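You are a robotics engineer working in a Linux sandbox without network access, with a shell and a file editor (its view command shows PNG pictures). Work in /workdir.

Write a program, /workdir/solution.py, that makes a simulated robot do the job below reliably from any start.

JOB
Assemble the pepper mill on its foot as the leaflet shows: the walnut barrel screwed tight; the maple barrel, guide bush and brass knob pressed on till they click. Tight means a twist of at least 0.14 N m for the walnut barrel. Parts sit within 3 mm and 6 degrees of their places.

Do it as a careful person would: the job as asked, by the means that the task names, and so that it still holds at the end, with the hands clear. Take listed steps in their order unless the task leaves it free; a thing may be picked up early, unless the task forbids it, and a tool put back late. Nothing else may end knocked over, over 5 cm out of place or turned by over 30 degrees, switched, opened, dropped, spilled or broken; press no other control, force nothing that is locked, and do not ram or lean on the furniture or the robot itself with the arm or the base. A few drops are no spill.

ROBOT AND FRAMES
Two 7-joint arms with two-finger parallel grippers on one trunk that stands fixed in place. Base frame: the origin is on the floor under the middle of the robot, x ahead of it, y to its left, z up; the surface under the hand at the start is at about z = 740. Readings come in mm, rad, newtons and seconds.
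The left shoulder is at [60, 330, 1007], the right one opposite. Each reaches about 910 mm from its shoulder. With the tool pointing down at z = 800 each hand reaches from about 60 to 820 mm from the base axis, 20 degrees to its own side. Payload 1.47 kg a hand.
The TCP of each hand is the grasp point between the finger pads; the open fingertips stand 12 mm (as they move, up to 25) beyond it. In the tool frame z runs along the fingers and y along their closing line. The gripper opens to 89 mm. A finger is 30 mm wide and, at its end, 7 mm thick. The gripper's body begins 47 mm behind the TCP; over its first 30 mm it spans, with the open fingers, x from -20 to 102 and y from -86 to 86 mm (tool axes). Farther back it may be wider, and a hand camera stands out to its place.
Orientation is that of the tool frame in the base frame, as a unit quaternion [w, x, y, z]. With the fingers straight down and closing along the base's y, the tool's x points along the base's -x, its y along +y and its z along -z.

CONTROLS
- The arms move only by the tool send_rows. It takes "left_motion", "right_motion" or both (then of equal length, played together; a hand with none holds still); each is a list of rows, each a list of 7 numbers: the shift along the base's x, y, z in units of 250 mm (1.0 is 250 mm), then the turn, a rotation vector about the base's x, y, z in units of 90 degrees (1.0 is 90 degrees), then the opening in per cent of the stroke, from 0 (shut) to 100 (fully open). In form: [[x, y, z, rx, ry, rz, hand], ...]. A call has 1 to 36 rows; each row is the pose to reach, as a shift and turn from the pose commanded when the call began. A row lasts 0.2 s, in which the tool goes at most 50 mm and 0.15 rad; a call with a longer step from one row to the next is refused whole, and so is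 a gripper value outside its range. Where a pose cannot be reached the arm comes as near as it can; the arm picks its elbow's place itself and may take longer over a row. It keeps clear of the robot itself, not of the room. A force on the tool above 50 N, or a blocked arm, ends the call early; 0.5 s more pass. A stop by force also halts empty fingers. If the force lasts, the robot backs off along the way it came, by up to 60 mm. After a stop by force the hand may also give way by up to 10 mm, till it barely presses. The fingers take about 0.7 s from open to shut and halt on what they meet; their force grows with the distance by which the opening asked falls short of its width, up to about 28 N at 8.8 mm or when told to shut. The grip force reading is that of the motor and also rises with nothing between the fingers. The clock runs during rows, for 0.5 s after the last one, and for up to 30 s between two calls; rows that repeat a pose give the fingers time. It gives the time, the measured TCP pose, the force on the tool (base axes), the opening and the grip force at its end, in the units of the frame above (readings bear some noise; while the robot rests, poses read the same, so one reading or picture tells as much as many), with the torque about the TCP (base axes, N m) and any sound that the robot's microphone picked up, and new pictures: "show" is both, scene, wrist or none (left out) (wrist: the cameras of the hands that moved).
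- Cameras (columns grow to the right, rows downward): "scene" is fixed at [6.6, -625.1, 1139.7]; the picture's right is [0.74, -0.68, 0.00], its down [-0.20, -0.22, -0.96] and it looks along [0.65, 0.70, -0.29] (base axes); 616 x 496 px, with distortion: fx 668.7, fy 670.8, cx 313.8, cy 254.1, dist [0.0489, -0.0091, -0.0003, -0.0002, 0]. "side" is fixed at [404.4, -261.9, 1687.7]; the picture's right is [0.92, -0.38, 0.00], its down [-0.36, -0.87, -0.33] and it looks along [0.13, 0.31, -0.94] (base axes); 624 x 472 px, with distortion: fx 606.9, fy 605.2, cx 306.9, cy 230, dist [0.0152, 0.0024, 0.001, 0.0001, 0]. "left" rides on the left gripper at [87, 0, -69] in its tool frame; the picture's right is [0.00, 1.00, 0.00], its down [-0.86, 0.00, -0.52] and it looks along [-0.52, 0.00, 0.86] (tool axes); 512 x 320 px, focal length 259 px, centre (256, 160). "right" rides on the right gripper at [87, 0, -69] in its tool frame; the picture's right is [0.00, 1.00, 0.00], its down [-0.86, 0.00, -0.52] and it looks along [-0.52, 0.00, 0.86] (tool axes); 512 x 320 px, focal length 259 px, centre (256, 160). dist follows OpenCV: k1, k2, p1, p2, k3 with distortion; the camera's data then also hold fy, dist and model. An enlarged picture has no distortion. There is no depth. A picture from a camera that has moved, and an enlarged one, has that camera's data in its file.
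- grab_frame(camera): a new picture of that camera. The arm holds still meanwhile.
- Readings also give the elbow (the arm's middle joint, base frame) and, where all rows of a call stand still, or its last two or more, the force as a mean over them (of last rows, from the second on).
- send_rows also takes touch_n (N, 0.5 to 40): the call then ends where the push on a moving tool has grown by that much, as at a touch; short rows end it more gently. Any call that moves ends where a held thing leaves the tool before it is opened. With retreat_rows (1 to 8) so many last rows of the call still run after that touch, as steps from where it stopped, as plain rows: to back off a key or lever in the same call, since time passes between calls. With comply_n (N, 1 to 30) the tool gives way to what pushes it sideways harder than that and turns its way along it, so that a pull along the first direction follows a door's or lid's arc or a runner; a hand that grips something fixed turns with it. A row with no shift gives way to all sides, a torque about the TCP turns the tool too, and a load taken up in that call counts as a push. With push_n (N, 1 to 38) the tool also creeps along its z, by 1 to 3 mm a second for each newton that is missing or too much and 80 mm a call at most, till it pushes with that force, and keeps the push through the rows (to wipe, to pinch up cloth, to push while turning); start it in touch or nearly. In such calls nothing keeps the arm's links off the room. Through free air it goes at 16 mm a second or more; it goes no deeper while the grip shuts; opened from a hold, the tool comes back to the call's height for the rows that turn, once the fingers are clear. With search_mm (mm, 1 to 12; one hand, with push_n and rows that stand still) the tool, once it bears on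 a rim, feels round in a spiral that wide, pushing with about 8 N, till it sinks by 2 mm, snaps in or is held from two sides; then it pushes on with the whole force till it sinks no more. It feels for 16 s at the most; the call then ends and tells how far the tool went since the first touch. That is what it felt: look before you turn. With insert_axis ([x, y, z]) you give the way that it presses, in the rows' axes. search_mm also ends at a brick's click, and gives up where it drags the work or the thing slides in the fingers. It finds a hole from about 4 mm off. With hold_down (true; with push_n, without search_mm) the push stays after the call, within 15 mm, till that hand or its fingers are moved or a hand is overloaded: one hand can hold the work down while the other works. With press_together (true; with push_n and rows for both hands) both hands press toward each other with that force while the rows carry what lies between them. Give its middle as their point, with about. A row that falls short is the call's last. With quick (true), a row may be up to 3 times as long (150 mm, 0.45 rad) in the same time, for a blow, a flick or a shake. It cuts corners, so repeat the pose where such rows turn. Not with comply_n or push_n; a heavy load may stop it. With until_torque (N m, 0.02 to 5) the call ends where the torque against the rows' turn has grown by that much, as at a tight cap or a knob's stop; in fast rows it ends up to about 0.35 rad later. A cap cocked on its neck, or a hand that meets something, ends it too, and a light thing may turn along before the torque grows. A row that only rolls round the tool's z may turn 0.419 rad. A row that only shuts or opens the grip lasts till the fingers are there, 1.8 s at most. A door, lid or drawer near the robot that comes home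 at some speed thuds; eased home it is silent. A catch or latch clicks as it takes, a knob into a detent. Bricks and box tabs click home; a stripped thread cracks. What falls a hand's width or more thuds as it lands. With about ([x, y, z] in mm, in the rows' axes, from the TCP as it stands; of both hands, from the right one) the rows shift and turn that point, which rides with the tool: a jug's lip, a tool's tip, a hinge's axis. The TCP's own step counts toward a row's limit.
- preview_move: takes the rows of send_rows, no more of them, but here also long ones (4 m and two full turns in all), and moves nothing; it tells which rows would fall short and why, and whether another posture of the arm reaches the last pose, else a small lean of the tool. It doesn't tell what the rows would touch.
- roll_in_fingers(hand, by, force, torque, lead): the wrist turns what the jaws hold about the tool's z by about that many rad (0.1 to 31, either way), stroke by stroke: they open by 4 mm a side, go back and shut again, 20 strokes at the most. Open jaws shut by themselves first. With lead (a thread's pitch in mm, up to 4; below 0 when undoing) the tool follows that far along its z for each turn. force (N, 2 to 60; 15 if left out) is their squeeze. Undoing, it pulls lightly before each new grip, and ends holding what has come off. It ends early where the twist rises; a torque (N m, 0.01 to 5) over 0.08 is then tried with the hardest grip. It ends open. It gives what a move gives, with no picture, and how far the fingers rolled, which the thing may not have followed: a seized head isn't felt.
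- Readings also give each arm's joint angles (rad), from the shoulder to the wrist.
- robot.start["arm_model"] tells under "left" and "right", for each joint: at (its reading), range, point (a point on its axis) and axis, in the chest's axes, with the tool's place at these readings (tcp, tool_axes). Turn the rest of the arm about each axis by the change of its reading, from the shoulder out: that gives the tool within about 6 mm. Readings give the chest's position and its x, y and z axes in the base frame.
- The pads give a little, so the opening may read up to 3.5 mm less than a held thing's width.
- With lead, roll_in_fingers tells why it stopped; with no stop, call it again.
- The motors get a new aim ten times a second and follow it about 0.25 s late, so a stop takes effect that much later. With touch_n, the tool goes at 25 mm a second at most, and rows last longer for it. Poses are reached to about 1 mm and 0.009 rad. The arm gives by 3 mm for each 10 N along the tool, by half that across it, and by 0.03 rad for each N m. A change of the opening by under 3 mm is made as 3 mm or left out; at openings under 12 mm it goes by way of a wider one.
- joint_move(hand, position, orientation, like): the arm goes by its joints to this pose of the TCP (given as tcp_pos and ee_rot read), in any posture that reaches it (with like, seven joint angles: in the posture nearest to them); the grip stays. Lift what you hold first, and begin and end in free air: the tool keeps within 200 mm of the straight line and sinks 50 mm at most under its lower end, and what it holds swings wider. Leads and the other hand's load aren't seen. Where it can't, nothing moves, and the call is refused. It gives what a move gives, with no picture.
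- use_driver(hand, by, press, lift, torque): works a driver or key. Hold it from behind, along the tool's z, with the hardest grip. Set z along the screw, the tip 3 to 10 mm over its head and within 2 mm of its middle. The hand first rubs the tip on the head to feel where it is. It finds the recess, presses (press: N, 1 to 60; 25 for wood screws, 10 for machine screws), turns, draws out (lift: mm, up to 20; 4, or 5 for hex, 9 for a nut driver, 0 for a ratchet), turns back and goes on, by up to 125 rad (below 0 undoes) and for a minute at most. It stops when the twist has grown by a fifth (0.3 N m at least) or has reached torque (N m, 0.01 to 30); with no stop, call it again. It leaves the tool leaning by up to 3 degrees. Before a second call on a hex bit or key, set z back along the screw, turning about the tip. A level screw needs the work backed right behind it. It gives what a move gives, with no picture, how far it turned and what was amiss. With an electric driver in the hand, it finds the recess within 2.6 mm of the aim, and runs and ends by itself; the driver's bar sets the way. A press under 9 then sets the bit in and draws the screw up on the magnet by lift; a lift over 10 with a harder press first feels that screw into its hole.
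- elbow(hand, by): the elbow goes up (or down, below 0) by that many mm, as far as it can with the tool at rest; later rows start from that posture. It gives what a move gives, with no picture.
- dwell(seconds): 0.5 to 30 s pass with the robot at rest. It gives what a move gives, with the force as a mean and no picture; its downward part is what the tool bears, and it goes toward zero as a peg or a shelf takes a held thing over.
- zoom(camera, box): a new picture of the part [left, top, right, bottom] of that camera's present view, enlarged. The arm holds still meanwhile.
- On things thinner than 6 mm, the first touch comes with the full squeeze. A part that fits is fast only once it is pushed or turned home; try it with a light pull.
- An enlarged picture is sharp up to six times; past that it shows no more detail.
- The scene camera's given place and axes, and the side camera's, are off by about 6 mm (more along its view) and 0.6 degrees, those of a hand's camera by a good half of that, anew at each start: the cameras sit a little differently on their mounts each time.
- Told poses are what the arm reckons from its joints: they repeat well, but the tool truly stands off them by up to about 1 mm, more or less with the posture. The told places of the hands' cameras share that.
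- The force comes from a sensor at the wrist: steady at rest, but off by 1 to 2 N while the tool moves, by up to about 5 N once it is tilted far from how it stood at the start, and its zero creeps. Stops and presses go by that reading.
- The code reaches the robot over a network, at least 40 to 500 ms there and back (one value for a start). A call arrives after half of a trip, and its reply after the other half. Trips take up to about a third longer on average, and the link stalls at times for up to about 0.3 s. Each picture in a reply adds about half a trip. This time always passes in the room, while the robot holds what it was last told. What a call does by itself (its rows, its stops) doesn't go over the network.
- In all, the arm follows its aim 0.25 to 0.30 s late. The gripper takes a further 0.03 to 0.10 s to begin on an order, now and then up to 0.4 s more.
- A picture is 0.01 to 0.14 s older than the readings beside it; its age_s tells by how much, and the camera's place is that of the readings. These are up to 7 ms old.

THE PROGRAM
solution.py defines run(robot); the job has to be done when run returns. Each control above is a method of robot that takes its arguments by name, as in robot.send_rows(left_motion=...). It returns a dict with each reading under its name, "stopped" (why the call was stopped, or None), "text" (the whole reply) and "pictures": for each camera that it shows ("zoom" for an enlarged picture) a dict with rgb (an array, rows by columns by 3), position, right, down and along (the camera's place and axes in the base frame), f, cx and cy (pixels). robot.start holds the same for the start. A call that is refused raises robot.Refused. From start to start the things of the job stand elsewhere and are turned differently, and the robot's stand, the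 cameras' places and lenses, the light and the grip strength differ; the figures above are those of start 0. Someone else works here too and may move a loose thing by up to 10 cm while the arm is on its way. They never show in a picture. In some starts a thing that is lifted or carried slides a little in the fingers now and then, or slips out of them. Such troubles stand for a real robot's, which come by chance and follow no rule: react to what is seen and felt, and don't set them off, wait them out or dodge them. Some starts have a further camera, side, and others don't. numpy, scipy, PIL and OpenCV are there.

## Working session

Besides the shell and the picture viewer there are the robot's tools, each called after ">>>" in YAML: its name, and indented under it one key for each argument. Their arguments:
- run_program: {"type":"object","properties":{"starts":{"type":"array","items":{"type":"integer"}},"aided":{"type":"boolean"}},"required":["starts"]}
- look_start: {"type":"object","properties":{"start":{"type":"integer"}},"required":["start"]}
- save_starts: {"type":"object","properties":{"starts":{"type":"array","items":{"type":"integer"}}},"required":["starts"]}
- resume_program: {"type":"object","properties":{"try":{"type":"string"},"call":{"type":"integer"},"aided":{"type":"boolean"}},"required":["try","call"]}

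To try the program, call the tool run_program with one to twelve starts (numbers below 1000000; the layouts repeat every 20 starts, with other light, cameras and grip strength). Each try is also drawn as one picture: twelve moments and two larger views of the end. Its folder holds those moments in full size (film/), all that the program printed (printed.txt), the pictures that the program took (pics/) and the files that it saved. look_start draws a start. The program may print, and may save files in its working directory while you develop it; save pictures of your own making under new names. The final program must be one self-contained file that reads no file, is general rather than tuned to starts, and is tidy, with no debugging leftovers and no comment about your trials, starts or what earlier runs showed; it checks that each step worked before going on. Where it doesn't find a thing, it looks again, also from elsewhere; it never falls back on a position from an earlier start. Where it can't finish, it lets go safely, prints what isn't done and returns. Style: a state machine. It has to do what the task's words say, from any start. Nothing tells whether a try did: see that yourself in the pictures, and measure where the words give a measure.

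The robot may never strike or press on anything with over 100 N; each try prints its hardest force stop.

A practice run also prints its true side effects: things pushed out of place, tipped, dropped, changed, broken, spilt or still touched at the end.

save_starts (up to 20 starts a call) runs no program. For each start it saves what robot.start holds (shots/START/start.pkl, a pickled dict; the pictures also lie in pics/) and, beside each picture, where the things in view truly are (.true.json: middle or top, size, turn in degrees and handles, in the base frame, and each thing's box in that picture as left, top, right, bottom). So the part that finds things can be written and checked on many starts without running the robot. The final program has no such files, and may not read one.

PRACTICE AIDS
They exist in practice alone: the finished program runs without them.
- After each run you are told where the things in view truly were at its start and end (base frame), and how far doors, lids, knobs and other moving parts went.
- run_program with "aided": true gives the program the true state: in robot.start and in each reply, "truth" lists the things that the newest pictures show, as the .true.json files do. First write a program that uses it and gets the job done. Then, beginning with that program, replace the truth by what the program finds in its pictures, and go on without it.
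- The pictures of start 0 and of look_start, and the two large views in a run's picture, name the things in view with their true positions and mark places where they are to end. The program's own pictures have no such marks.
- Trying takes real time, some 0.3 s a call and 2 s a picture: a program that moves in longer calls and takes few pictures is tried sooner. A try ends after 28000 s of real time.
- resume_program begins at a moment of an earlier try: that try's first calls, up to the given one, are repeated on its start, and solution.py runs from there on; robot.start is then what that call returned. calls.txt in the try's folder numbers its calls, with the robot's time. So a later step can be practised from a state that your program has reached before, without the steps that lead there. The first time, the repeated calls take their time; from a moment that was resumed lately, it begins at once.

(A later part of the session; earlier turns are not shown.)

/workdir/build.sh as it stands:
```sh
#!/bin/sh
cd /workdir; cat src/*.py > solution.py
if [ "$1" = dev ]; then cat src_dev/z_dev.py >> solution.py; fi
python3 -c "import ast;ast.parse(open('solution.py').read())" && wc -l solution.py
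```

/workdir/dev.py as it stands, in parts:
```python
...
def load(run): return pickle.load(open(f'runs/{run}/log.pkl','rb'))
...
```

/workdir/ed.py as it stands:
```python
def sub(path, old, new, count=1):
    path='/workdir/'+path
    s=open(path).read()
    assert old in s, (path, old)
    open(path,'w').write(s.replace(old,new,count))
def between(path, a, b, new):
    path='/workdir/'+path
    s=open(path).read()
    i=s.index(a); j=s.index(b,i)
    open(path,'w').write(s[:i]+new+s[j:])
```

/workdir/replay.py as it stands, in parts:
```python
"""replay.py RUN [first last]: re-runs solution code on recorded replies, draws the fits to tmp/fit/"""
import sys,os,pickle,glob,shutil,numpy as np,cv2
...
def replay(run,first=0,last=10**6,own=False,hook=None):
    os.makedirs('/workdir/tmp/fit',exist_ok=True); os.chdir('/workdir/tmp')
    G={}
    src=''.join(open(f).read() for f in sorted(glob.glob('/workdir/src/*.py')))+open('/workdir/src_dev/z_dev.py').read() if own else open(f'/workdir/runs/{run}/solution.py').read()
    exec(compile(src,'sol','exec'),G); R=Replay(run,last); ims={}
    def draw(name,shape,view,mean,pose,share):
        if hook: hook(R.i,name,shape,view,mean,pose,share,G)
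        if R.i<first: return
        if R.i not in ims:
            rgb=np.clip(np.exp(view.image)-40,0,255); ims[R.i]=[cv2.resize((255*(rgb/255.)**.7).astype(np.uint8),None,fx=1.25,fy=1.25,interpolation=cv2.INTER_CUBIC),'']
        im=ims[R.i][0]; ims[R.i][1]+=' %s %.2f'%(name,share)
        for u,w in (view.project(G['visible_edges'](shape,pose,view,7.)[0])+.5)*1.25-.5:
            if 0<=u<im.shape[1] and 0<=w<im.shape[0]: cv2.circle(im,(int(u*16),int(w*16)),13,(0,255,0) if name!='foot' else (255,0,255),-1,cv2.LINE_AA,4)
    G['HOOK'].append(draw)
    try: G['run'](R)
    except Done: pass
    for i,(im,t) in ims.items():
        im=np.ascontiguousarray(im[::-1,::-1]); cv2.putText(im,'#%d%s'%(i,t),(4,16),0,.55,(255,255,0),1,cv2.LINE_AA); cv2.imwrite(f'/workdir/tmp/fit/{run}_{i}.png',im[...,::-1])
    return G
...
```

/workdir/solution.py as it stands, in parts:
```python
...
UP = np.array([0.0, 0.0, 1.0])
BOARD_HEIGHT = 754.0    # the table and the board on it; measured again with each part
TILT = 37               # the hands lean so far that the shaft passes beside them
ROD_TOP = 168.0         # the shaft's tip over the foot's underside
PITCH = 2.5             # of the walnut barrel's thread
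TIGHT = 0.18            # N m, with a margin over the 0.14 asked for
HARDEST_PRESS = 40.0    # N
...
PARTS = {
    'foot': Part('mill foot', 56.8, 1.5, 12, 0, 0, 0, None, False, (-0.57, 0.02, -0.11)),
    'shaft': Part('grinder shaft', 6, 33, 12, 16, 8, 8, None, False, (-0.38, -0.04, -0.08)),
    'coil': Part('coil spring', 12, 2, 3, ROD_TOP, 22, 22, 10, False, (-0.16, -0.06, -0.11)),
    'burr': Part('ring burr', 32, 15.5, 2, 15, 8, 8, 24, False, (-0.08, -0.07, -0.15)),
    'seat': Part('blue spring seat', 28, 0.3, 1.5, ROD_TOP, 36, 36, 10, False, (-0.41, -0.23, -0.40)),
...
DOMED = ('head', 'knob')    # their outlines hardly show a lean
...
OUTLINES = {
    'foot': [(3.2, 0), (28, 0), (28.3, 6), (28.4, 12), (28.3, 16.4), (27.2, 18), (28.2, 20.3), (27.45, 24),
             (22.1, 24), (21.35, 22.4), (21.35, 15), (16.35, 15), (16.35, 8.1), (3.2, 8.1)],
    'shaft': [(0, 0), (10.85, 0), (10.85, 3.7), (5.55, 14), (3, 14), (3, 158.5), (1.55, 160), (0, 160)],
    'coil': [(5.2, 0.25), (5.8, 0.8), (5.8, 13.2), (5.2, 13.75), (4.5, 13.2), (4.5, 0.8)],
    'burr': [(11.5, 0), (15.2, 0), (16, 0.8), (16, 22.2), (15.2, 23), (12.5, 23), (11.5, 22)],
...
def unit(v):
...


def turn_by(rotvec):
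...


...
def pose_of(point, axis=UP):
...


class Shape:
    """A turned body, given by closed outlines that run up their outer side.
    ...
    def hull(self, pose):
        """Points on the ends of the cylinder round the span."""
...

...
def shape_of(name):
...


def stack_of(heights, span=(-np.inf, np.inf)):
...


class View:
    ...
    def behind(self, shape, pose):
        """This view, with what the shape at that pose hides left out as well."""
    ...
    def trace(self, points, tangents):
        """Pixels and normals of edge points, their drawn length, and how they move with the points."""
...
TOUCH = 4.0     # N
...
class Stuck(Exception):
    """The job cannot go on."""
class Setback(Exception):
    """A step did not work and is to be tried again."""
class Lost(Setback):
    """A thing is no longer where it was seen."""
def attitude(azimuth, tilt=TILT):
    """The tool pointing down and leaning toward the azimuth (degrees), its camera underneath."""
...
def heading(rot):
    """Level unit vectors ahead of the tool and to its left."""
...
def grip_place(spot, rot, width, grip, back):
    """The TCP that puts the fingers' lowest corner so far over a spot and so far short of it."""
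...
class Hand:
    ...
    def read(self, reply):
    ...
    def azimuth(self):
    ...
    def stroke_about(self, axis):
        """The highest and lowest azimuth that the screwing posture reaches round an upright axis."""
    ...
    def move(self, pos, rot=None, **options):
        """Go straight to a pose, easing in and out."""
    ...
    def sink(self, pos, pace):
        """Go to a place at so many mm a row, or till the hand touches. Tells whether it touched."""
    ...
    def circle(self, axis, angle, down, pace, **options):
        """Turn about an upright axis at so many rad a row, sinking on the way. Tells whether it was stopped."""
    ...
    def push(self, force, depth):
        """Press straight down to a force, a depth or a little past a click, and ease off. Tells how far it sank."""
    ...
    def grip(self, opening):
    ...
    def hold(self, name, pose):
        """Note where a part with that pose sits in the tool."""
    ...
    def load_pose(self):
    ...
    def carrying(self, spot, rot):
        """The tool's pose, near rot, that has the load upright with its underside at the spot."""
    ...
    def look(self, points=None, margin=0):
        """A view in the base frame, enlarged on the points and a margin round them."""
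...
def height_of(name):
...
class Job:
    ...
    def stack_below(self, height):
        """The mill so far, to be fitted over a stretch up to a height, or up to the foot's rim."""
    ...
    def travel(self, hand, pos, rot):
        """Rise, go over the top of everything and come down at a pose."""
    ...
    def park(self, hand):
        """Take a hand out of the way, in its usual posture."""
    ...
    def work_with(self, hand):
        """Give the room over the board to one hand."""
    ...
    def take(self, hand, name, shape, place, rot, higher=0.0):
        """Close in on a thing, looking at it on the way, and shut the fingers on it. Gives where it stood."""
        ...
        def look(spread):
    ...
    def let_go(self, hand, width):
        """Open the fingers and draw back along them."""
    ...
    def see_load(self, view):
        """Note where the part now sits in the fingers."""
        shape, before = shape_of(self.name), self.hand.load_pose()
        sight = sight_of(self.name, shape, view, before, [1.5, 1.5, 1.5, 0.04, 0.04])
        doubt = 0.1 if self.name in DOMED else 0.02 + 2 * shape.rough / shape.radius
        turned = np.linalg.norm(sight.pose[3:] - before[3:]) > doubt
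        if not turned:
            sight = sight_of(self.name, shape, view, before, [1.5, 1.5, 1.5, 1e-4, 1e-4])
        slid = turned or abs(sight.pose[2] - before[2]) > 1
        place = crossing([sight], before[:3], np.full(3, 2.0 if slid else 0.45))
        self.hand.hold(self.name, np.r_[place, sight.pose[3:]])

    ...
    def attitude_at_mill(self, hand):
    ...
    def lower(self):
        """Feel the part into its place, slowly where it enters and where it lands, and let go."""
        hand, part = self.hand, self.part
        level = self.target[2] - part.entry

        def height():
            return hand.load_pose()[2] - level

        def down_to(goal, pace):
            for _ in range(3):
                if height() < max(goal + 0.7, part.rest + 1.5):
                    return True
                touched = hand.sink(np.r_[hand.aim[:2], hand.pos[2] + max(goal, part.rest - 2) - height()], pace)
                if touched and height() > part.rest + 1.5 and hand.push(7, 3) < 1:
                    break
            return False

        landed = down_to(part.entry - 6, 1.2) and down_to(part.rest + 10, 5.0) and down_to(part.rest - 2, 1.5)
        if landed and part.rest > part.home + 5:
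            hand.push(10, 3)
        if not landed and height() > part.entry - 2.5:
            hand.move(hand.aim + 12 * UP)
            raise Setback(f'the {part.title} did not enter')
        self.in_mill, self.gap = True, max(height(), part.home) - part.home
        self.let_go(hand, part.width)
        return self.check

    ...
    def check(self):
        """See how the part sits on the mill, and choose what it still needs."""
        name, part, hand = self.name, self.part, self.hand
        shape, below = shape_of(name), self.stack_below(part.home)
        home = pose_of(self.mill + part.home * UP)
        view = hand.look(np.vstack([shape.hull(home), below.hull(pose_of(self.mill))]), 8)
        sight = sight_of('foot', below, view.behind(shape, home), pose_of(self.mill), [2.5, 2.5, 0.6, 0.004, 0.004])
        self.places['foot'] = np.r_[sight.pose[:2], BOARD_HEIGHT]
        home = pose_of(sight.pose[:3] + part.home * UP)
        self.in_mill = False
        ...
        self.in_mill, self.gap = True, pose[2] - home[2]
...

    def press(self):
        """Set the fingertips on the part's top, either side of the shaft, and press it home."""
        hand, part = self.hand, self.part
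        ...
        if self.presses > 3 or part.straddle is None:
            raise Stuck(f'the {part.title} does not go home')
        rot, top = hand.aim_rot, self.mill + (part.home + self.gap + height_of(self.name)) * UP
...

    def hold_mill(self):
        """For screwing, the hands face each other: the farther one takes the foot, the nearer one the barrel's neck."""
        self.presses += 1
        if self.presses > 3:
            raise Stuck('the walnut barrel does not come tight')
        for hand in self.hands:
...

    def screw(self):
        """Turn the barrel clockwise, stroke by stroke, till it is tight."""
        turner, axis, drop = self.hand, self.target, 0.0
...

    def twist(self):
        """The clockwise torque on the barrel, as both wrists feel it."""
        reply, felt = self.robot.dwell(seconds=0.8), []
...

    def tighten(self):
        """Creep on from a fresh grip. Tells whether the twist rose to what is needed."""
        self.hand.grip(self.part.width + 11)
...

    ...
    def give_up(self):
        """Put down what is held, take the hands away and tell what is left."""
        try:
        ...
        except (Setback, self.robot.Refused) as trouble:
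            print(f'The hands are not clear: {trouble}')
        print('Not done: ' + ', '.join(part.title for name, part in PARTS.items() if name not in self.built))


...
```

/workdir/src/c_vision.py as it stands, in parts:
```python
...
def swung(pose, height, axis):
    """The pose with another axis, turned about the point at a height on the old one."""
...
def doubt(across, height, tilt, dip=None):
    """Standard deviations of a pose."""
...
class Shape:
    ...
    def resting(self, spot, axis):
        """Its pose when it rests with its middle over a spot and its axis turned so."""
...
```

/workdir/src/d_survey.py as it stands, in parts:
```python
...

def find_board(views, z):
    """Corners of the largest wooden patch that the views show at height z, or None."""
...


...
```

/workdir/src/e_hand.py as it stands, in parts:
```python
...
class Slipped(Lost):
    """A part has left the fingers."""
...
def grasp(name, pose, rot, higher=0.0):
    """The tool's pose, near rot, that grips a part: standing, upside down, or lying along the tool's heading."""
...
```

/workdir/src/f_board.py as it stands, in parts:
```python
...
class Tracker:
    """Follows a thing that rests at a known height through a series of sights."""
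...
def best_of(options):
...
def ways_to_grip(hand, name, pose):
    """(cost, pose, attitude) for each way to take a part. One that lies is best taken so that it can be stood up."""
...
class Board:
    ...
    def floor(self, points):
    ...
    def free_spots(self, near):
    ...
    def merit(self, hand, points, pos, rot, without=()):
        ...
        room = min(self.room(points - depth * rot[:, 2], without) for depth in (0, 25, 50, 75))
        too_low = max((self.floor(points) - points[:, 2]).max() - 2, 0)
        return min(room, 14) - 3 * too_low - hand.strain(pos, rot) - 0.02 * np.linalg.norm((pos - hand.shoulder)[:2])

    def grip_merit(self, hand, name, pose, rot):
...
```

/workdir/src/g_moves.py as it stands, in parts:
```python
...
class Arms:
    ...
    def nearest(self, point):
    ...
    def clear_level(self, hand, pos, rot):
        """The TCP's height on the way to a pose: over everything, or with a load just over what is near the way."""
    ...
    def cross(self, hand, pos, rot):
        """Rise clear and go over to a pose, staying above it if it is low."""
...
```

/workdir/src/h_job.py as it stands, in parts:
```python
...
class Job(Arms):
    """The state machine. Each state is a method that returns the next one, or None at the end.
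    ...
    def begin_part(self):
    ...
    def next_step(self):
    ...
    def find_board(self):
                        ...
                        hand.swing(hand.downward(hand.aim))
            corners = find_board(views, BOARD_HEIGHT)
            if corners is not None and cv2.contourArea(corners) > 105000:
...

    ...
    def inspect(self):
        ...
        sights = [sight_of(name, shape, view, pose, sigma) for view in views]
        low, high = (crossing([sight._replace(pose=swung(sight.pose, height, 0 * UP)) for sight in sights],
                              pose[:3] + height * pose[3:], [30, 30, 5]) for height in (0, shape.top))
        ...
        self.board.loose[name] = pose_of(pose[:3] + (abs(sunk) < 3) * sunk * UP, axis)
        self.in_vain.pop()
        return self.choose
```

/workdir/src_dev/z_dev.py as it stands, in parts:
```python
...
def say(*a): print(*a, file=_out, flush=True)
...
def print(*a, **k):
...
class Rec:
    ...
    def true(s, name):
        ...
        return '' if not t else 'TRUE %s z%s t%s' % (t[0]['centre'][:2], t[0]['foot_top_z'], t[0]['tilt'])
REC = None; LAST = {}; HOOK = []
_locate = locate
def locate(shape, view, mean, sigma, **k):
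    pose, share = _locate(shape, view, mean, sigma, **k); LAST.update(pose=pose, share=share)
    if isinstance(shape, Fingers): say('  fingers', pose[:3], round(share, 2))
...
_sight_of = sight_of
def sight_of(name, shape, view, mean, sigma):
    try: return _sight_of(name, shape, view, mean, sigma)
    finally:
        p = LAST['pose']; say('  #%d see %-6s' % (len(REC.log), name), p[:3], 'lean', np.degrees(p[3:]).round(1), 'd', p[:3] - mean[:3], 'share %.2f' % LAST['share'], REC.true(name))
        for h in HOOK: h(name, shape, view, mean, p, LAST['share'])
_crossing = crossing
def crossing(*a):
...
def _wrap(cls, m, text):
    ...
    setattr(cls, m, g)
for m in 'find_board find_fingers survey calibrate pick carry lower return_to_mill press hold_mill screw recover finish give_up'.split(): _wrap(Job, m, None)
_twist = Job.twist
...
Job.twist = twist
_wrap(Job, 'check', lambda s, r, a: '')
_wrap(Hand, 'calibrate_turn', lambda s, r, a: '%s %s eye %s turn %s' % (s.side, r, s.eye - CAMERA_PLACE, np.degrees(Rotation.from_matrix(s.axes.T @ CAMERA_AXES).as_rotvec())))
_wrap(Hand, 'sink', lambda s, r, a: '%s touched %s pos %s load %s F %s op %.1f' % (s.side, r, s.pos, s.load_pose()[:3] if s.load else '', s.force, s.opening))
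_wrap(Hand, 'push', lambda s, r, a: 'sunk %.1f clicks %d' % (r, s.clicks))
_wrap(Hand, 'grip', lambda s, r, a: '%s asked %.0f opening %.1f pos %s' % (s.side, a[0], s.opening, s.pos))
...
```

```bash
cd /workdir && python3 - <<'E'
from ed import sub
sub('src/h_job.py',"sight._replace(pose=swung(sight.pose, height, 0 * UP))","sight._replace(pose=pose_of(sight.pose[:3] + height * sight.pose[3:]))")
sub('src/h_job.py',"        self.in_vain.pop()\n","")
E
cat >> src/h_job.py <<'E'

    # ------------------------------------------------------------ states that bring a part to the mill

    def choose(self):
        """Choose the hand, and its attitudes at the part and at the mill."""
        board, name, options = self.board, self.name, []
        for hand in self.hands:
            at_mill = [board.attitude_at_mill(hand, name, turns) for turns in (INWARD_TURNS, OUTWARD_TURNS)]
            for cost, pose, rot in ways_to_grip(hand, name, board.loose[name]):
                merit, mill_rot = at_mill[int(hand.turn(pose[:3], rot) > 180)]
                cost += 12 * sum(hand is other and np.trace(rot.T @ shunned) > 2.9 for other, shunned in self.shunned)
                options.append((merit + board.grip_merit(hand, name, pose, rot) - cost, hand, pose, rot, mill_rot))
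        _, hand, self.last_seen, self.pick_rot, self.mill_rot = best_of(options)
        self.work_with(hand)
        self.entrance = None
        fit_to_go_in = self.last_seen[5] > 0.98 or (name == 'shaft' and self.pick_rot[2, 0] > 0.3)
        return self.sight_mill if fit_to_go_in else self.pick

    def sight_mill(self):
        """See from two sides where the part has to enter."""
        hand, part, mill, rot = self.hand, self.part, self.board.mill, self.mill_rot
        on_rod, (ahead, left) = part.entry == ROD_TOP, heading(rot)
        self.entrance = Tracker('foot', self.board.stack_below(part.entry, part.entry), pose_of(mill + part.entry * UP),
                                0.03 if on_rod else 0.004)
        hand.asked = part.width + 18
        for side, spread in ((1, 5), (-1, 3)):
            stand = side * 40 * left if on_rod else side * 70 * left - 100 * ahead
            self.travel(hand, *grasp(self.name, pose_of(mill + (ROD_TOP + 27) * UP + stand), rot))
            self.entrance.look(hand, spread)
        return self.pick

    def pick(self):
        hand = self.hand
        pose = self.take(hand, self.name, shape_of(self.name), self.last_seen, self.pick_rot)
        if abs(pose[5]) < 0.7:
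            squared = unit(pose[3:] - hand.rot[:, 1] * (pose[3:] @ hand.rot[:, 1]))
            pose = swung(pose, self.part.grip + 8, squared)
        hand.hold(self.name, pose)
        self.board.loose.pop(self.name, None)
        self.in_vain = []
        return self.carry if self.entrance else self.put_down

    def carry(self):
        """Take the part low over the board to beside the mill, and from there to over its entrance."""
        hand, mill, (ahead, left) = self.hand, self.board.mill, heading(self.mill_rot)
        beside = mill + 60 * (np.sign((hand.pos - mill) @ left) * left - ahead)
        self.cross(hand, *hand.carrying(pose_of(beside), self.mill_rot))
        self.travel(hand, *hand.carrying(pose_of(self.entrance.pose[:3] + 12 * UP), self.mill_rot))
        return self.aim

    def see_load(self, view):
        """Note where the part now sits in the fingers."""
        hand, shape, before = self.hand, shape_of(self.name), self.hand.load_pose()
        others = [swung(before, self.part.grip + 4, turn_by(angle * hand.rot[:, 1]) @ before[3:])
                  for angle in (-0.12, 0.12, -0.24, 0.24)] + [pose_of(before[:3] - 5 * UP, before[3:])]
        sight = sight_of(self.name, shape, view, before, doubt(1.5, 1.5, 0.04), others)
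        least_seen = 0.1 if self.name in DOMED else 0.02 + 2 * shape.rough / shape.radius
        turned = np.linalg.norm(sight.pose[3:] - before[3:]) > least_seen
        if not turned:
            sight = sight_of(self.name, shape, view, pose_of(sight.pose[:3], before[3:]), doubt(1.5, 1.5, 1e-4))
        slid = turned or abs(sight.pose[2] - before[2]) > 1
        hand.hold(self.name, pose_of(crossing([sight], before[:3], np.full(3, 2.0 if slid else 0.45)), sight.pose[3:]))
        if (self.mill_rot @ hand.load[2])[2] < np.cos(np.radians(9)):
            raise Lost(f'the {self.part.title} has turned in the fingers')

    def aim(self):
        """Bring the part right over its entrance, by how the camera sees the two together."""
        hand, entrance, shape = self.hand, self.entrance, shape_of(self.name)
        for _ in range(3):
            view = hand.look(np.vstack([entrance.shape.hull(entrance.pose), shape.hull(hand.load_pose())]), 6)
            self.see_load(view)
            entrance.see(view.behind(shape, hand.load_pose()), 1.5)
            goal = pose_of(entrance.pose[:3] + self.nudge + 6 * UP)
            miss = hand.load_pose() - goal
            hand.move(*hand.carrying(goal, self.mill_rot))
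            if np.linalg.norm(miss[:2]) < 1.2 and np.linalg.norm(miss[3:]) < 0.015:
                break
        return self.lower

    def lower(self):
        """Feel the part into its place, slowly where it enters and where it lands, and let go."""
        hand, part = self.hand, self.part

        def height():
            return hand.load_pose()[2] - self.entrance.pose[2] + part.entry

        def snag(goal, pace, most_force=np.inf):
            """Go down to a height. Gives the force of what keeps the part from it, or None."""
            for _ in range(3):
                if height() < max(goal, part.rest) + 1.5:
                    break
                touched = hand.sink(np.r_[hand.aim[:2], hand.pos[2] + max(goal, part.rest - 2) - height()], pace)
                if touched and height() > part.rest + 1.5:
                    sunk, force = hand.push(7, 3)
                    if sunk < 1 or force[2] > most_force:
                        return force
            return None

        loose_at_first = part.entry > part.rest + 2
        force = snag(part.entry - 6, 1.2, 1.5 if loose_at_first else np.inf)
        if force is not None:
            return self.back_off(force, part.entry + 8 - height())
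        if snag(part.rest + 10, 5.0) is None and snag(part.rest - 2, 1.5) is None and not loose_at_first:
            hand.push(10, 3)
        self.in_mill, self.gap = True, max(height(), part.home) - part.home
        self.let_go(hand, part.width)
        return self.check

    def back_off(self, force, rise):
        """Lift a part that has caught at its entrance, and shift the aim the way it was pushed or else each way in turn."""
        hand, (ahead, left) = self.hand, heading(self.mill_rot)
        hand.move(hand.aim + rise * UP)
        self.misses += 1
        if self.misses % 5 == 0:
            self.nudge = np.zeros(3)
            raise Setback(f'the {self.part.title} does not enter')
        pushed = force * [1, 1, 0]
        self.nudge = 0.8 * (unit(pushed) if np.linalg.norm(pushed) > 0.7 else (ahead, -ahead, left, -left)[self.misses % 5 - 1])
        return self.aim

    # ------------------------------------------------------------ states that fasten a part

    def viewpoint(self, rot):
        return grasp(self.name, pose_of(self.board.mill + self.part.home * UP), rot)[0] - 65 * rot[:, 2]

    def return_to_mill(self):
        hand = self.nearest(self.board.mill)
        self.work_with(hand)
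        _, rot = self.board.attitude_at_mill(hand, self.name, INWARD_TURNS)
        hand.asked = self.part.width + 13
        self.travel(hand, self.viewpoint(rot), rot)
        return self.check

    def see_on_mill(self):
        """The part's pose on the mill. Notes where the mill is and how far the part stands over its place."""
        board, part, hand, shape = self.board, self.part, self.hand, shape_of(self.name)
        below, home = board.stack_below(part.home), pose_of(board.mill + part.home * UP)
        points = [below.hull(pose_of(board.mill)), shape.hull(home), shape.hull(pose_of(home[:3] + self.gap * UP))]
        view = hand.look(np.vstack(points), 8)
        foot = sight_of('foot', below, view.behind(shape, home), pose_of(board.mill), doubt(2.5, 0.6, 0.004)).pose
        board.mill, home = np.r_[foot[:2], BOARD_HEIGHT], foot[:3] + part.home * UP
        others = [pose_of(home + self.gap * UP)]
        if part.entry < ROD_TOP:
            others += [swung(pose_of(foot[:3] + max(part.entry - 6, part.home) * UP), 4, turn_by(0.22 * sign * axis) @ UP)
                       for axis in heading(hand.rot) for sign in (1, -1)]
        self.in_mill = False
        pose = sight_of(self.name, shape, view.behind(below, foot), pose_of(home), doubt(0.3, 4, 0.05), others).pose
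        self.in_mill, self.gap = True, pose[2] - home[2]
        return pose

    def check(self):
        """See how the part sits on the mill, and choose what it still needs."""
        name, part, pose = self.name, self.part, self.see_on_mill()
        upright = name in DOMED or pose[5] > np.cos(np.radians(4.5))
        seated = upright and self.gap < 1.8
        if not seated and part.entry < ROD_TOP and not self.presses and not (upright and part.straddle):
            print(f'The {part.title} sits askew')
            self.last_seen, self.pick_rot, self.entrance, self.in_mill = pose, self.hand.aim_rot, None, False
            return self.pick
        if name == 'walnut':
            if not (seated and self.tight):
                return self.hold_mill
        elif not seated or (part.clicks and not any(hand.clicks for hand in self.hands) and self.presses < 2):
            return self.press
        self.board.built[name] = part.home
        self.begin_part()
        return self.next_step()

    def press(self):
        """Set the fingertips on the part's top, either side of the shaft, and press it home."""
        hand, part = self.hand, self.part
        self.presses += 1
        if self.presses > 3:
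            raise Stuck(f'the {part.title} does not go home')
        rot, top = hand.aim_rot, self.board.mill + (part.home + self.gap + height_of(self.name)) * UP
        hand.grip(part.straddle)
        hand.move(grip_place(top, rot, part.straddle, 5, 0), rot, touch_n=TOUCH)
        if hand.sink(hand.aim - (10 + max(self.gap, 0)) * UP, 1.2):
            hand.push(HARDEST_PRESS if part.clicks else 10, 5 + max(self.gap, 0))
        hand.move(hand.aim + 5 * UP)
        hand.asked = part.width + 13
        hand.move(self.viewpoint(rot))
        return self.check

    def hold_mill(self):
        """For screwing, the hands face each other: the farther one takes the foot, the nearer one the barrel's neck."""
        board = self.board
        self.presses += 1
        if self.presses > 3:
            raise Stuck('the walnut barrel does not come tight')
        for hand in (self.hand, self.other):
            self.park(hand, 305)
        self.hand = self.nearest(board.mill)
        _, rot = board.attitude_at_mill(self.other, 'foot', (303, 313, 293, 323, 283), 42)
        shape = stack_of({**board.built, 'walnut': self.part.home + self.gap}, (0, 60))
        board.mill = self.take(self.other, 'foot', shape, pose_of(board.mill), rot)[:3]
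        self.last_seen = self.take(self.hand, 'walnut', Shape([OUTLINES['walnut']], (15, 70)),
                                   pose_of(board.mill + (self.part.home + self.gap) * UP),
                                   self.hand.attitude(board.mill, 315), 2.5)
        return self.screw

    def screw(self):
        """Turn the barrel clockwise, stroke by stroke, till it is tight."""
        turner, axis, drop = self.hand, self.last_seen[:3], 0.0
        first, last = turner.stroke_about(axis)
        arm = (turner.aim - axis) @ turner.aim_rot
        turns = (self.part.rest - self.part.home) / PITCH + 1
        for _ in range(int(turns * 360 / (first - last)) + 2):
            sweep = np.radians(turner.azimuth() - last)
            down = np.clip(self.gap - drop, 0, PITCH * sweep / (2 * np.pi))
            self.tight = turner.circle(axis, -sweep, down, 0.075, until_torque=0.14) and self.tighten(axis)
            if self.tight:
                break
            drop += down
            turner.grip(self.part.width + 11)
            turner.circle(axis, np.radians(first - turner.azimuth()), 0, 0.12)
            turner.move(axis + attitude(first) @ arm - drop * UP, attitude(first))
            turner.grip(0)
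        self.let_go(turner, self.part.width)
        self.let_go(self.other, PARTS['foot'].width)
        return self.check

    def twist(self, axis):
        """The clockwise torque on the barrel, as both wrists feel it."""
        reply, felt = self.robot.dwell(seconds=0.8), []
        for hand in (self.hand, self.other):
            hand.read(reply)
            felt.append(hand.torque[2] + np.cross(hand.pos - axis, hand.force)[2] / 1000)
        return (felt[0] - felt[1]) / 2

    def tighten(self, axis):
        """Creep on from a fresh grip. Tells whether the twist rose to what is needed."""
        self.hand.grip(self.part.width + 11)
        free = self.twist(axis)
        self.hand.grip(0)
        for _ in range(10):
            self.hand.circle(axis, -0.025, 0, 0.02, pressing=True)
            if self.twist(axis) - free > TIGHT:
                return True
        return False

    # ------------------------------------------------------------ states that set things right, and the end

    def free_hands(self):
        """Open the fingers of hands that are down among the things, and draw back from the mill."""
        for hand in (self.hand, self.other):
            if hand.aim[2] < self.clear_level(hand, hand.aim, hand.aim_rot) - 10 and self.board.mill is not None:
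                if np.linalg.norm((hand.aim - self.board.mill)[:2]) < 40:
                    self.let_go(hand, max(hand.opening, self.part.width if self.part else 0))
                else:
                    hand.grip(hand.opening + 13)

    def recover(self):
        if self.board.middle is None:
            return self.find_board
        if self.hand.load:
            return self.put_down
        self.free_hands()
        if self.board.mill is None:
            return self.find_fingers
        return self.survey if self.name else self.finish

    def put_down(self):
        """Set the load on a free spot: upright if the grip allows, else on its side and turned for a better grip."""
        board, hand, name, options = self.board, self.hand, self.name, []
        self.tries += 1
        self.in_mill, self.doubtful = False, True
        for spot, tilt, turn in product(board.free_spots(hand.pos), (TILT, TILT - 90), range(20, 341, 10)):
            rot, change = hand.attitude(spot, turn, tilt), abs(turn - hand.turn(hand.aim, hand.aim_rot))
            axis = rot @ hand.load[2]
            if change > 110 or axis[2] < -0.7 or (axis[2] > 0.7 and name == 'shaft'):
                continue
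            pose = shape_of(name).resting(spot, UP if axis[2] > 0.7 else unit(axis * [1, 1, 0]))
            worth = 40 if axis[2] > 0.7 else max(board.grip_merit(taker, name, *way) - cost for taker in self.hands
                                                 for cost, *way in ways_to_grip(taker, name, pose))
            pos, rot = hand.carrying(pose, rot)
            options.append((worth + board.merit(hand, hand.points(), pos, rot) - 0.02 * change, pose, pos, rot))
        _, self.last_seen, pos, rot = best_of(options)
        self.cross(hand, pos, rot)
        if not hand.sink(pos + 12 * UP, 5):
            hand.sink(pos - 2 * UP, 1.5)
        self.let_go(hand, self.part.width)
        return self.survey

    def finish(self):
        for hand in (self.hand, self.other):
            self.park(hand)

    def give_up(self):
        """Put down what is held, take the hands away and tell what is left."""
        try:
            if self.hand.load:
                self.put_down()
            if self.board.middle is not None:
                self.free_hands()
                self.finish()
        except (Setback, self.robot.Refused) as trouble:
            print(f'The hands are not clear: {trouble}')
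        left = [part.title for name, part in PARTS.items() if name not in self.board.built]
        print('Not done: ' + (', '.join(left) or 'parking the hands'))


def run(robot):
    Job(robot).run()
E
python3 - <<'E'
from ed import sub, between
p='src_dev/z_dev.py'
sub(p,"""def sight_of(name, shape, view, mean, sigma):
    try: return _sight_of(name, shape, view, mean, sigma)
    finally:
        p = LAST['pose']; say('  #%d see %-6s' % (len(REC.log), name), p[:3], 'lean', np.degrees(p[3:]).round(1), 'd', p[:3] - mean[:3], 'share %.2f' % LAST['share'], REC.true(name))
        for h in HOOK: h(name, shape, view, mean, p, LAST['share'])""",
"""def sight_of(name, shape, view, mean, sigma, *o):
    FITS.clear()
    try: return _sight_of(name, shape, view, mean, sigma, *o)
    finally:
        p, share = max(FITS, key=lambda f: f[1])
        say('  #%d see %-6s' % (len(REC.log), name), p[:3], 'lean', np.degrees(np.arcsin(p[3:5])).round(1) if p[5] > .7 else p[3:], 'd', p[:3] - mean[:3], 'share %.2f' % share, 'first %.2f' % FITS[0][1] if len(FITS) > 1 else '', REC.true(name))
        for h in HOOK: h(name, shape, view, mean, p, share)""")
sub(p,"REC = None; LAST = {}; HOOK = []","REC = None; FITS = []; HOOK = []")
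sub(p,"LAST.update(pose=pose, share=share)","FITS.append((pose, share))")
between(p,"for m in 'find_board","_wrap(Job, 'check'","""for m in 'find_board find_fingers survey calibrate search sight_mill pick carry aim lower back_off return_to_mill press hold_mill screw recover finish give_up'.split(): _wrap(Job, m, None)
_wrap(Job, 'choose', lambda s, r, a: '%s pose %s pick turn %.0f x %.2f mill turn %.0f' % (s.hand.side, s.last_seen, s.hand.turn(s.last_seen[:3], s.pick_rot), s.pick_rot[2, 0], s.hand.turn(s.board.mill, s.mill_rot)))
_wrap(Job, 'inspect', lambda s, r, a: s.board.loose[s.name])
_wrap(Job, 'put_down', lambda s, r, a: '%s turn %.0f x %.2f' % (s.last_seen, s.hand.turn(s.hand.pos, s.hand.rot), s.hand.rot[2, 0]))
_wrap(Hand, 'swing', lambda s, r, a: '%s %s' % (s.side, np.array(s.joints)))
_sightings = sightings
def sightings(*a):
    f = _sightings(*a)
    if len(a) > 5: say('  #%d tile' % len(REC.log), *['%.2f %s' % (s, p) for s, p, _ in sorted(f, key=lambda x: -x[0])[:3]])
    return f
_twist = Job.twist
def twist(s, axis):
    r = _twist(s, axis); say('      #%d twist %.3f' % (len(REC.log), r), *[x for h in s.hands for x in (h.force, h.torque)]); return r
Job.twist = twist
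""")
sub(p,"'sunk %.1f clicks %d' % (r, s.clicks)","'sunk %.1f clicks %d peak %s' % (r[0], s.clicks, r[1])")
E
cat src_dev/z_dev.py | sed -n 50,95p; ./build.sh dev; python3 -m pyflakes solution.py 2>&1 | head
```

```text
    p = _crossing(*a); say('        ->', p); return p
_things_in = things_in
def things_in(*a):
    f = _things_in(*a); say('  #%d survey' % len(REC.log), {n: (round(float(s), 2), *[int(round(v)) for v in p[:2]]) for n, (s, p) in f.items()}); return f
def _wrap(cls, m, text):
    f = getattr(cls, m)
    def g(self, *a, **k):
        if cls is Job: say('== %s %s  #%d t=%.0f' % (m, self.name, len(REC.log), REC.t))
        r = f(self, *a, **k)
        if text: say('  #%d %s' % (len(REC.log), m), text(self, r, a))
        return r
    setattr(cls, m, g)
for m in 'find_board find_fingers survey calibrate search sight_mill pick carry aim lower back_off return_to_mill press hold_mill screw recover finish give_up'.split(): _wrap(Job, m, None)
_wrap(Job, 'choose', lambda s, r, a: '%s pose %s pick turn %.0f x %.2f mill turn %.0f' % (s.hand.side, s.last_seen, s.hand.turn(s.last_seen[:3], s.pick_rot), s.pick_rot[2, 0], s.hand.turn(s.board.mill, s.mill_rot)))
_wrap(Job, 'inspect', lambda s, r, a: s.board.loose[s.name])
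_wrap(Job, 'put_down', lambda s, r, a: '%s turn %.0f x %.2f' % (s.last_seen, s.hand.turn(s.hand.pos, s.hand.rot), s.hand.rot[2, 0]))
_wrap(Hand, 'swing', lambda s, r, a: '%s %s' % (s.side, np.array(s.joints)))
_sightings = sightings
def sightings(*a):
    f = _sightings(*a)
    if len(a) > 5: say('  #%d tile' % len(REC.log), *['%.2f %s' % (s, p) for s, p, _ in sorted(f, key=lambda x: -x[0])[:3]])
    return f
_twist = Job.twist
def twist(s, axis):
    r = _twist(s, axis); say('      #%d twist %.3f' % (len(REC.log), r), *[x for h in s.hands for x in (h.force, h.torque)]); return r
Job.twist = twist
_wrap(Job, 'check', lambda s, r, a: '')
_wrap(Hand, 'calibrate_turn', lambda s, r, a: '%s %s eye %s turn %s' % (s.side, r, s.eye - CAMERA_PLACE, np.degrees(Rotation.from_matrix(s.axes.T @ CAMERA_AXES).as_rotvec())))
_wrap(Hand, 'sink', lambda s, r, a: '%s touched %s pos %s load %s F %s op %.1f' % (s.side, r, s.pos, s.load_pose()[:3] if s.load else '', s.force, s.opening))
_wrap(Hand, 'push', lambda s, r, a: 'sunk %.1f clicks %d peak %s' % (r[0], s.clicks, r[1]))
_wrap(Hand, 'grip', lambda s, r, a: '%s asked %.0f opening %.1f pos %s' % (s.side, a[0], s.opening, s.pos))
_send = Hand.send
def send(self, shifts, turns=None, pressing=False, **o):
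    r = _send(self, shifts, turns, pressing, **o)
    if pressing or 'until_torque' in o: say('      #%d press' % len(REC.log), self.pos, 'aim', self.aim - self.pos, 'F', self.force, 'T', self.torque)
    return r
Hand.send = send
def run(robot):
    global REC
    REC = Rec(robot); t0 = time.time()
    try: Job(REC).run()
    except Exception: print(traceback.format_exc())
    finally:
        print('calls', len(REC.log), 'robot time', REC.t)
        if type(robot).__name__ != 'Replay': pickle.dump((robot.start, REC.log), open('replies.pkl', 'wb'))
1602 solution.py
python3.13: No module named pyflakes
```

```bash
cd /workdir && python3 - <<'E'
from ed import sub, between
sub('src/d_survey.py','def find_board(views, z):','def board_in(views, z):')
sub('src/h_job.py','corners = find_board(views, BOARD_HEIGHT)','corners = board_in(views, BOARD_HEIGHT)')
p='src_dev/z_dev.py'
sub(p,"        if cls is Job: say('== %s %s  #%d t=%.0f' % (m, self.name, len(REC.log), REC.t))\n",
"""        if cls is Job:
            say('== %s %s  #%d t=%.0f' % (m, self.name, len(REC.log), REC.t)); keep(self, m); induce(self, m)
""")
sub(p,"def _wrap(cls","""import io
STATES = []
class _P(pickle.Pickler):
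    def persistent_id(s, o):
        if o is REC: return 'REC'
        if isinstance(o, type) and globals().get(o.__name__) is o and o.__name__ in 'Job Hand Board Tracker Shape Sight Part'.split(): return o.__name__
class _U(pickle.Unpickler):
    def persistent_load(s, n): return globals()[n]
def keep(job, m):
    b = io.BytesIO(); _P(b).dump(job); STATES.append((len(REC.log), m, b.getvalue()))
def induce(job, m):
    how = DROPS.get((job.name, m))
    if how is None or not job.hand.load: return
    del DROPS[job.name, m]; h = job.hand; load = h.load
    shift, roll = how
    rot = turn_by(np.radians(roll) * h.rot[:, 1]) @ h.aim_rot
    h.move(h.aim + max(shift[2], 0) * UP); h.move(h.aim + shift * np.array([1, 1, 0]), rot)
    h.load = None; h.grip(h.opening + 20); REC.dwell(seconds=2)
    raise Slipped('induced drop')
def _wrap(cls""")
sub(p,"    try: Job(REC).run()\n","""    try:
        if RESUME:
            n, m, b = [s for s in pickle.load(open('/workdir/runs/%s/states.pkl' % RESUME[0], 'rb')) if s[0] == RESUME[1]][RESUME[2]]
            job = _U(io.BytesIO(b)).load(); job.run(getattr(job, m))
        else: Job(REC).run()
""")
sub(p,"pickle.dump((robot.start, REC.log), open('replies.pkl', 'wb'))","pickle.dump((robot.start, REC.log), open('replies.pkl', 'wb')); pickle.dump(STATES, open('states.pkl', 'wb'))")
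open('/workdir/src_dev/y_conf.py','w').write("\nRESUME = None\nDROPS = {}\n")
sub('build.sh','cat src_dev/z_dev.py','cat src_dev/*.py')
sub('replay.py',"+open('/workdir/src_dev/z_dev.py').read()","+open('/workdir/src_dev/y_conf.py').read()+open('/workdir/src_dev/z_dev.py').read()")
E
./build.sh dev && python3 - <<'E'
import numpy as np, time, pickle
G={}
exec(compile(open('/workdir/solution.py').read().split('# ---- development wrapper')[0],'sol','exec'),G)
globals().update(G)
class R:
    start=pickle.load(open('/workdir/shots/11/start.pkl','rb'))
    class Refused(Exception): pass
j=Job(R()); b=j.board
c=np.array([560.,50]); b.corners=cv2.boxPoints(((560,50),(270,480),0)); b.middle=c
lay=dict(shaft=(90,95),coil=(-85,90),burr=(-85,180),seat=(5,100),knob=(-5,185),maple=(85,185),walnut=(85,-105),band=(-85,-100),collar=(-5,-105),head=(20,-195),bush=(-85,-190))
b.mill=np.r_[c+[40,0],754]; b.loose={n:pose_of(np.r_[c+p,754]) for n,p in lay.items()}
j.work_with=lambda h: setattr(j,'hand',h)
for n in list(PARTS)[1:]:
    t=time.time(); j.begin_part(); s=j.choose(); h=j.hand
    print(n,h.side,round(h.turn(j.last_seen[:3],j.pick_rot)),round(h.turn(b.mill,j.mill_rot)),s.__name__,round(b.grip_merit(h,n,j.last_seen,j.pick_rot),1),round(time.time()-t,2))
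    if n in('shaft','coil','walnut'):
        keep=b.loose[n]; out=[]
        for az in range(0,360,30):
            b.loose[n]=shape_of(n).resting(np.r_[c+[-60,0],754],np.array([np.cos(np.radians(az)),np.sin(np.radians(az)),0])); s=j.choose(); h=j.hand
            out.append('%d:%s%d/%.1f(%.0f)'%(az,h.side[0],h.turn(j.last_seen[:3],j.pick_rot),j.pick_rot[2,0],b.grip_merit(h,n,j.last_seen,j.pick_rot)))
        print('   ',*out)
    del b.loose[n]; b.built[n]=PARTS[n].home
E
```

```text
1629 solution.py
shaft left 45 45 sight_mill 1.8 0.29
    0:l33/0.0(3) 30:l64/0.0(3) 60:l94/0.8(-13) 90:l124/0.8(4) 120:l153/0.8(-1) 150:l182/0.0(4) 180:l211/0.8(4) 210:l240/0.8(4) 240:r161/0.8(-12) 270:r132/0.8(3) 300:r102/0.8(-14) 330:l182/0.0(3)
coil left 45 45 sight_mill 5.0 0.27
    0:l212/0.9(2) 30:l241/0.9(-1) 60:l93/0.9(-17) 90:l123/0.9(4) 120:l152/0.9(-3) 150:l182/0.0(4) 180:l212/0.9(2) 210:l241/0.9(-1) 240:l93/0.9(-17) 270:l123/0.9(4) 300:l152/0.9(-3) 330:l182/0.0(3)
burr left 45 45 sight_mill 5.5 0.26
seat left 35 45 sight_mill 3.3 0.25
walnut left 45 45 sight_mill 0.1 0.22
    0:l34/0.0(-14) 30:l65/0.0(-12) 60:l96/0.9(-10) 90:l125/0.9(4) 120:l154/0.9(-0) 150:l182/0.0(4) 180:l210/0.9(4) 210:l239/0.9(4) 240:r161/0.9(-13) 270:r133/0.9(1) 300:r104/0.9(-11) 330:l182/0.0(-12)
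band right 45 45 sight_mill 4.0 0.21
maple left 45 45 sight_mill 2.2 0.2
bush right 45 45 sight_mill 4.9 0.19
head right 45 45 sight_mill 3.0 0.19
collar right 45 45 sight_mill 2.7 0.18
knob left 45 45 sight_mill 4.0 0.17
```

```bash
cd /workdir && python3 - <<'E'
from ed import sub, between
sub('src/f_board.py','''        too_low = max((self.floor(points) - points[:, 2]).max() - 2, 0)
        return min(room, 14) - 3 * too_low - hand.strain''','''        overlap = max((self.floor(points) - points[:, 2]).max() - 2, 2 - room, 0)
        return min(room, 14) - 4 * overlap - hand.strain''')
E
./build.sh dev
```

```text
1629 solution.py
```

>>> run_program:
  starts: [11,12]
  aided: true

```text
start 11: the program ran to its end; ended at 1020 s after 511 calls; force stops 0; side effects: none; picture: runs/023_start11/film.png
truly, at the start (base frame, mm): mill foot middle [601.0, -44.0, 766.0], turned -89.0 degrees; grinder shaft middle [650.0, 52.0, 830.0], turned -89.0 degrees; coil spring middle [475.0, 44.0, 761.0], turned -89.0 degrees; ring burr middle [473.0, 134.0, 765.0], turned -89.0 degrees; blue spring seat middle [565.0, 56.0, 758.0], turned -89.0 degrees; purple band middle [478.0, -146.0, 758.0], turned -89.0 degrees; domed mill head middle [584.0, -239.0, 771.0], turned -89.0 degrees; steel collar middle [558.0, -150.0, 758.0], turned -89.0 degrees; walnut barrel middle [648.0, -148.0, 788.0], turned -89.0 degrees; maple barrel middle [643.0, 142.0, 775.0], turned -89.0 degrees; guide bush middle [479.0, -236.0, 762.0], turned -89.0 degrees; brass knob middle [553.0, 140.0, 763.0], turned -89.0 degrees; assembly board middle [561.0, -45.0, 747.0], turned -89.0 degrees; yellow cloth middle [595.0, 410.0, 762.0], its own corners [[538.0, 470.0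, 741.0], [489.0, 369.0, 744.0], [673.0, 409.0, 741.0], [638.0, 522.0, 741.0]], 24% lying open
truly, at the end (base frame, mm): mill foot middle [603.0, -45.0, 766.0], turned -91.0 degrees; grinder shaft middle [602.0, -45.0, 838.0], turned -100.0 degrees; coil spring middle [603.0, -45.0, 783.0], turned -118.0 degrees; ring burr middle [603.0, -44.0, 773.0], turned -97.0 degrees; blue spring seat middle [602.0, -45.0, 794.0], turned -97.0 degrees; purple band middle [603.0, -45.0, 825.0], turned -92.0 degrees; domed mill head middle [603.0, -45.0, 888.0], turned -71.0 degrees; steel collar middle [602.0, -45.0, 909.0], turned -82.0 degrees; walnut barrel middle [603.0, -45.0, 804.0], turned -87.0 degrees; maple barrel middle [603.0, -45.0, 850.0], turned -106.0 degrees; guide bush middle [603.0, -45.0, 872.0], turned -77.0 degrees; brass knob middle [602.0, -45.0, 923.0], turned -103.0 degrees; yellow cloth middle [595.0, 410.0, 762.0], its own corners [[538.0, 470.0, 741.0], [489.0, 369.0, 744.0], [673.0, 409.0, 741.0], [638.0, 522.0, 741.0]], 24% lying open; assembly board middle [561.0, -45.0, 747.0], turned -89.0 degrees
Setback: the coil spring slipped out of the fingers
calls 511 robot time 1019.9

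start 12: the program ran to its end; ended at 935 s after 492 calls; force stops 0; side effects: none; picture: runs/023_start12/film.png
truly, at the start (base frame, mm): mill foot middle [617.0, 54.0, 766.0], turned -89.0 degrees; grinder shaft middle [664.0, 150.0, 830.0], turned -89.0 degrees; coil spring middle [490.0, 141.0, 761.0], turned -89.0 degrees; ring burr middle [487.0, 231.0, 765.0], turned -89.0 degrees; blue spring seat middle [579.0, 153.0, 758.0], turned -89.0 degrees; purple band middle [494.0, -49.0, 758.0], turned -89.0 degrees; domed mill head middle [601.0, -141.0, 771.0], turned -89.0 degrees; steel collar middle [574.0, -52.0, 758.0], turned -89.0 degrees; walnut barrel middle [664.0, -50.0, 788.0], turned -89.0 degrees; maple barrel middle [657.0, 240.0, 775.0], turned -89.0 degrees; guide bush middle [496.0, -139.0, 762.0], turned -89.0 degrees; brass knob middle [567.0, 238.0, 763.0], turned -89.0 degrees; assembly board middle [577.0, 53.0, 747.0], turned -89.0 degrees
truly, at the end (base frame, mm): mill foot middle [617.0, 54.0, 766.0], turned -89.0 degrees; grinder shaft middle [617.0, 54.0, 838.0], turned -100.0 degrees; coil spring middle [618.0, 54.0, 783.0], turned -93.0 degrees; ring burr middle [617.0, 54.0, 773.0], turned -103.0 degrees; blue spring seat middle [618.0, 54.0, 794.0], turned -88.0 degrees; purple band middle [617.0, 53.0, 825.0], turned -88.0 degrees; domed mill head middle [617.0, 54.0, 888.0], turned -73.0 degrees; steel collar middle [617.0, 54.0, 909.0], turned -82.0 degrees; walnut barrel middle [617.0, 54.0, 804.0], turned -98.0 degrees; maple barrel middle [617.0, 54.0, 850.0], turned -107.0 degrees; guide bush middle [617.0, 54.0, 872.0], turned -77.0 degrees; brass knob middle [617.0, 54.0, 923.0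], turned -105.0 degrees; yellow cloth middle [595.0, 510.0, 762.0], its own corners [[538.0, 570.0, 741.0], [489.0, 469.0, 744.0], [674.0, 509.0, 741.0], [638.0, 622.0, 741.0]], 24% lying open; assembly board middle [577.0, 53.0, 747.0], turned -89.0 degrees
Setback: the walnut barrel is not where it should be
calls 492 robot time 934.8
```

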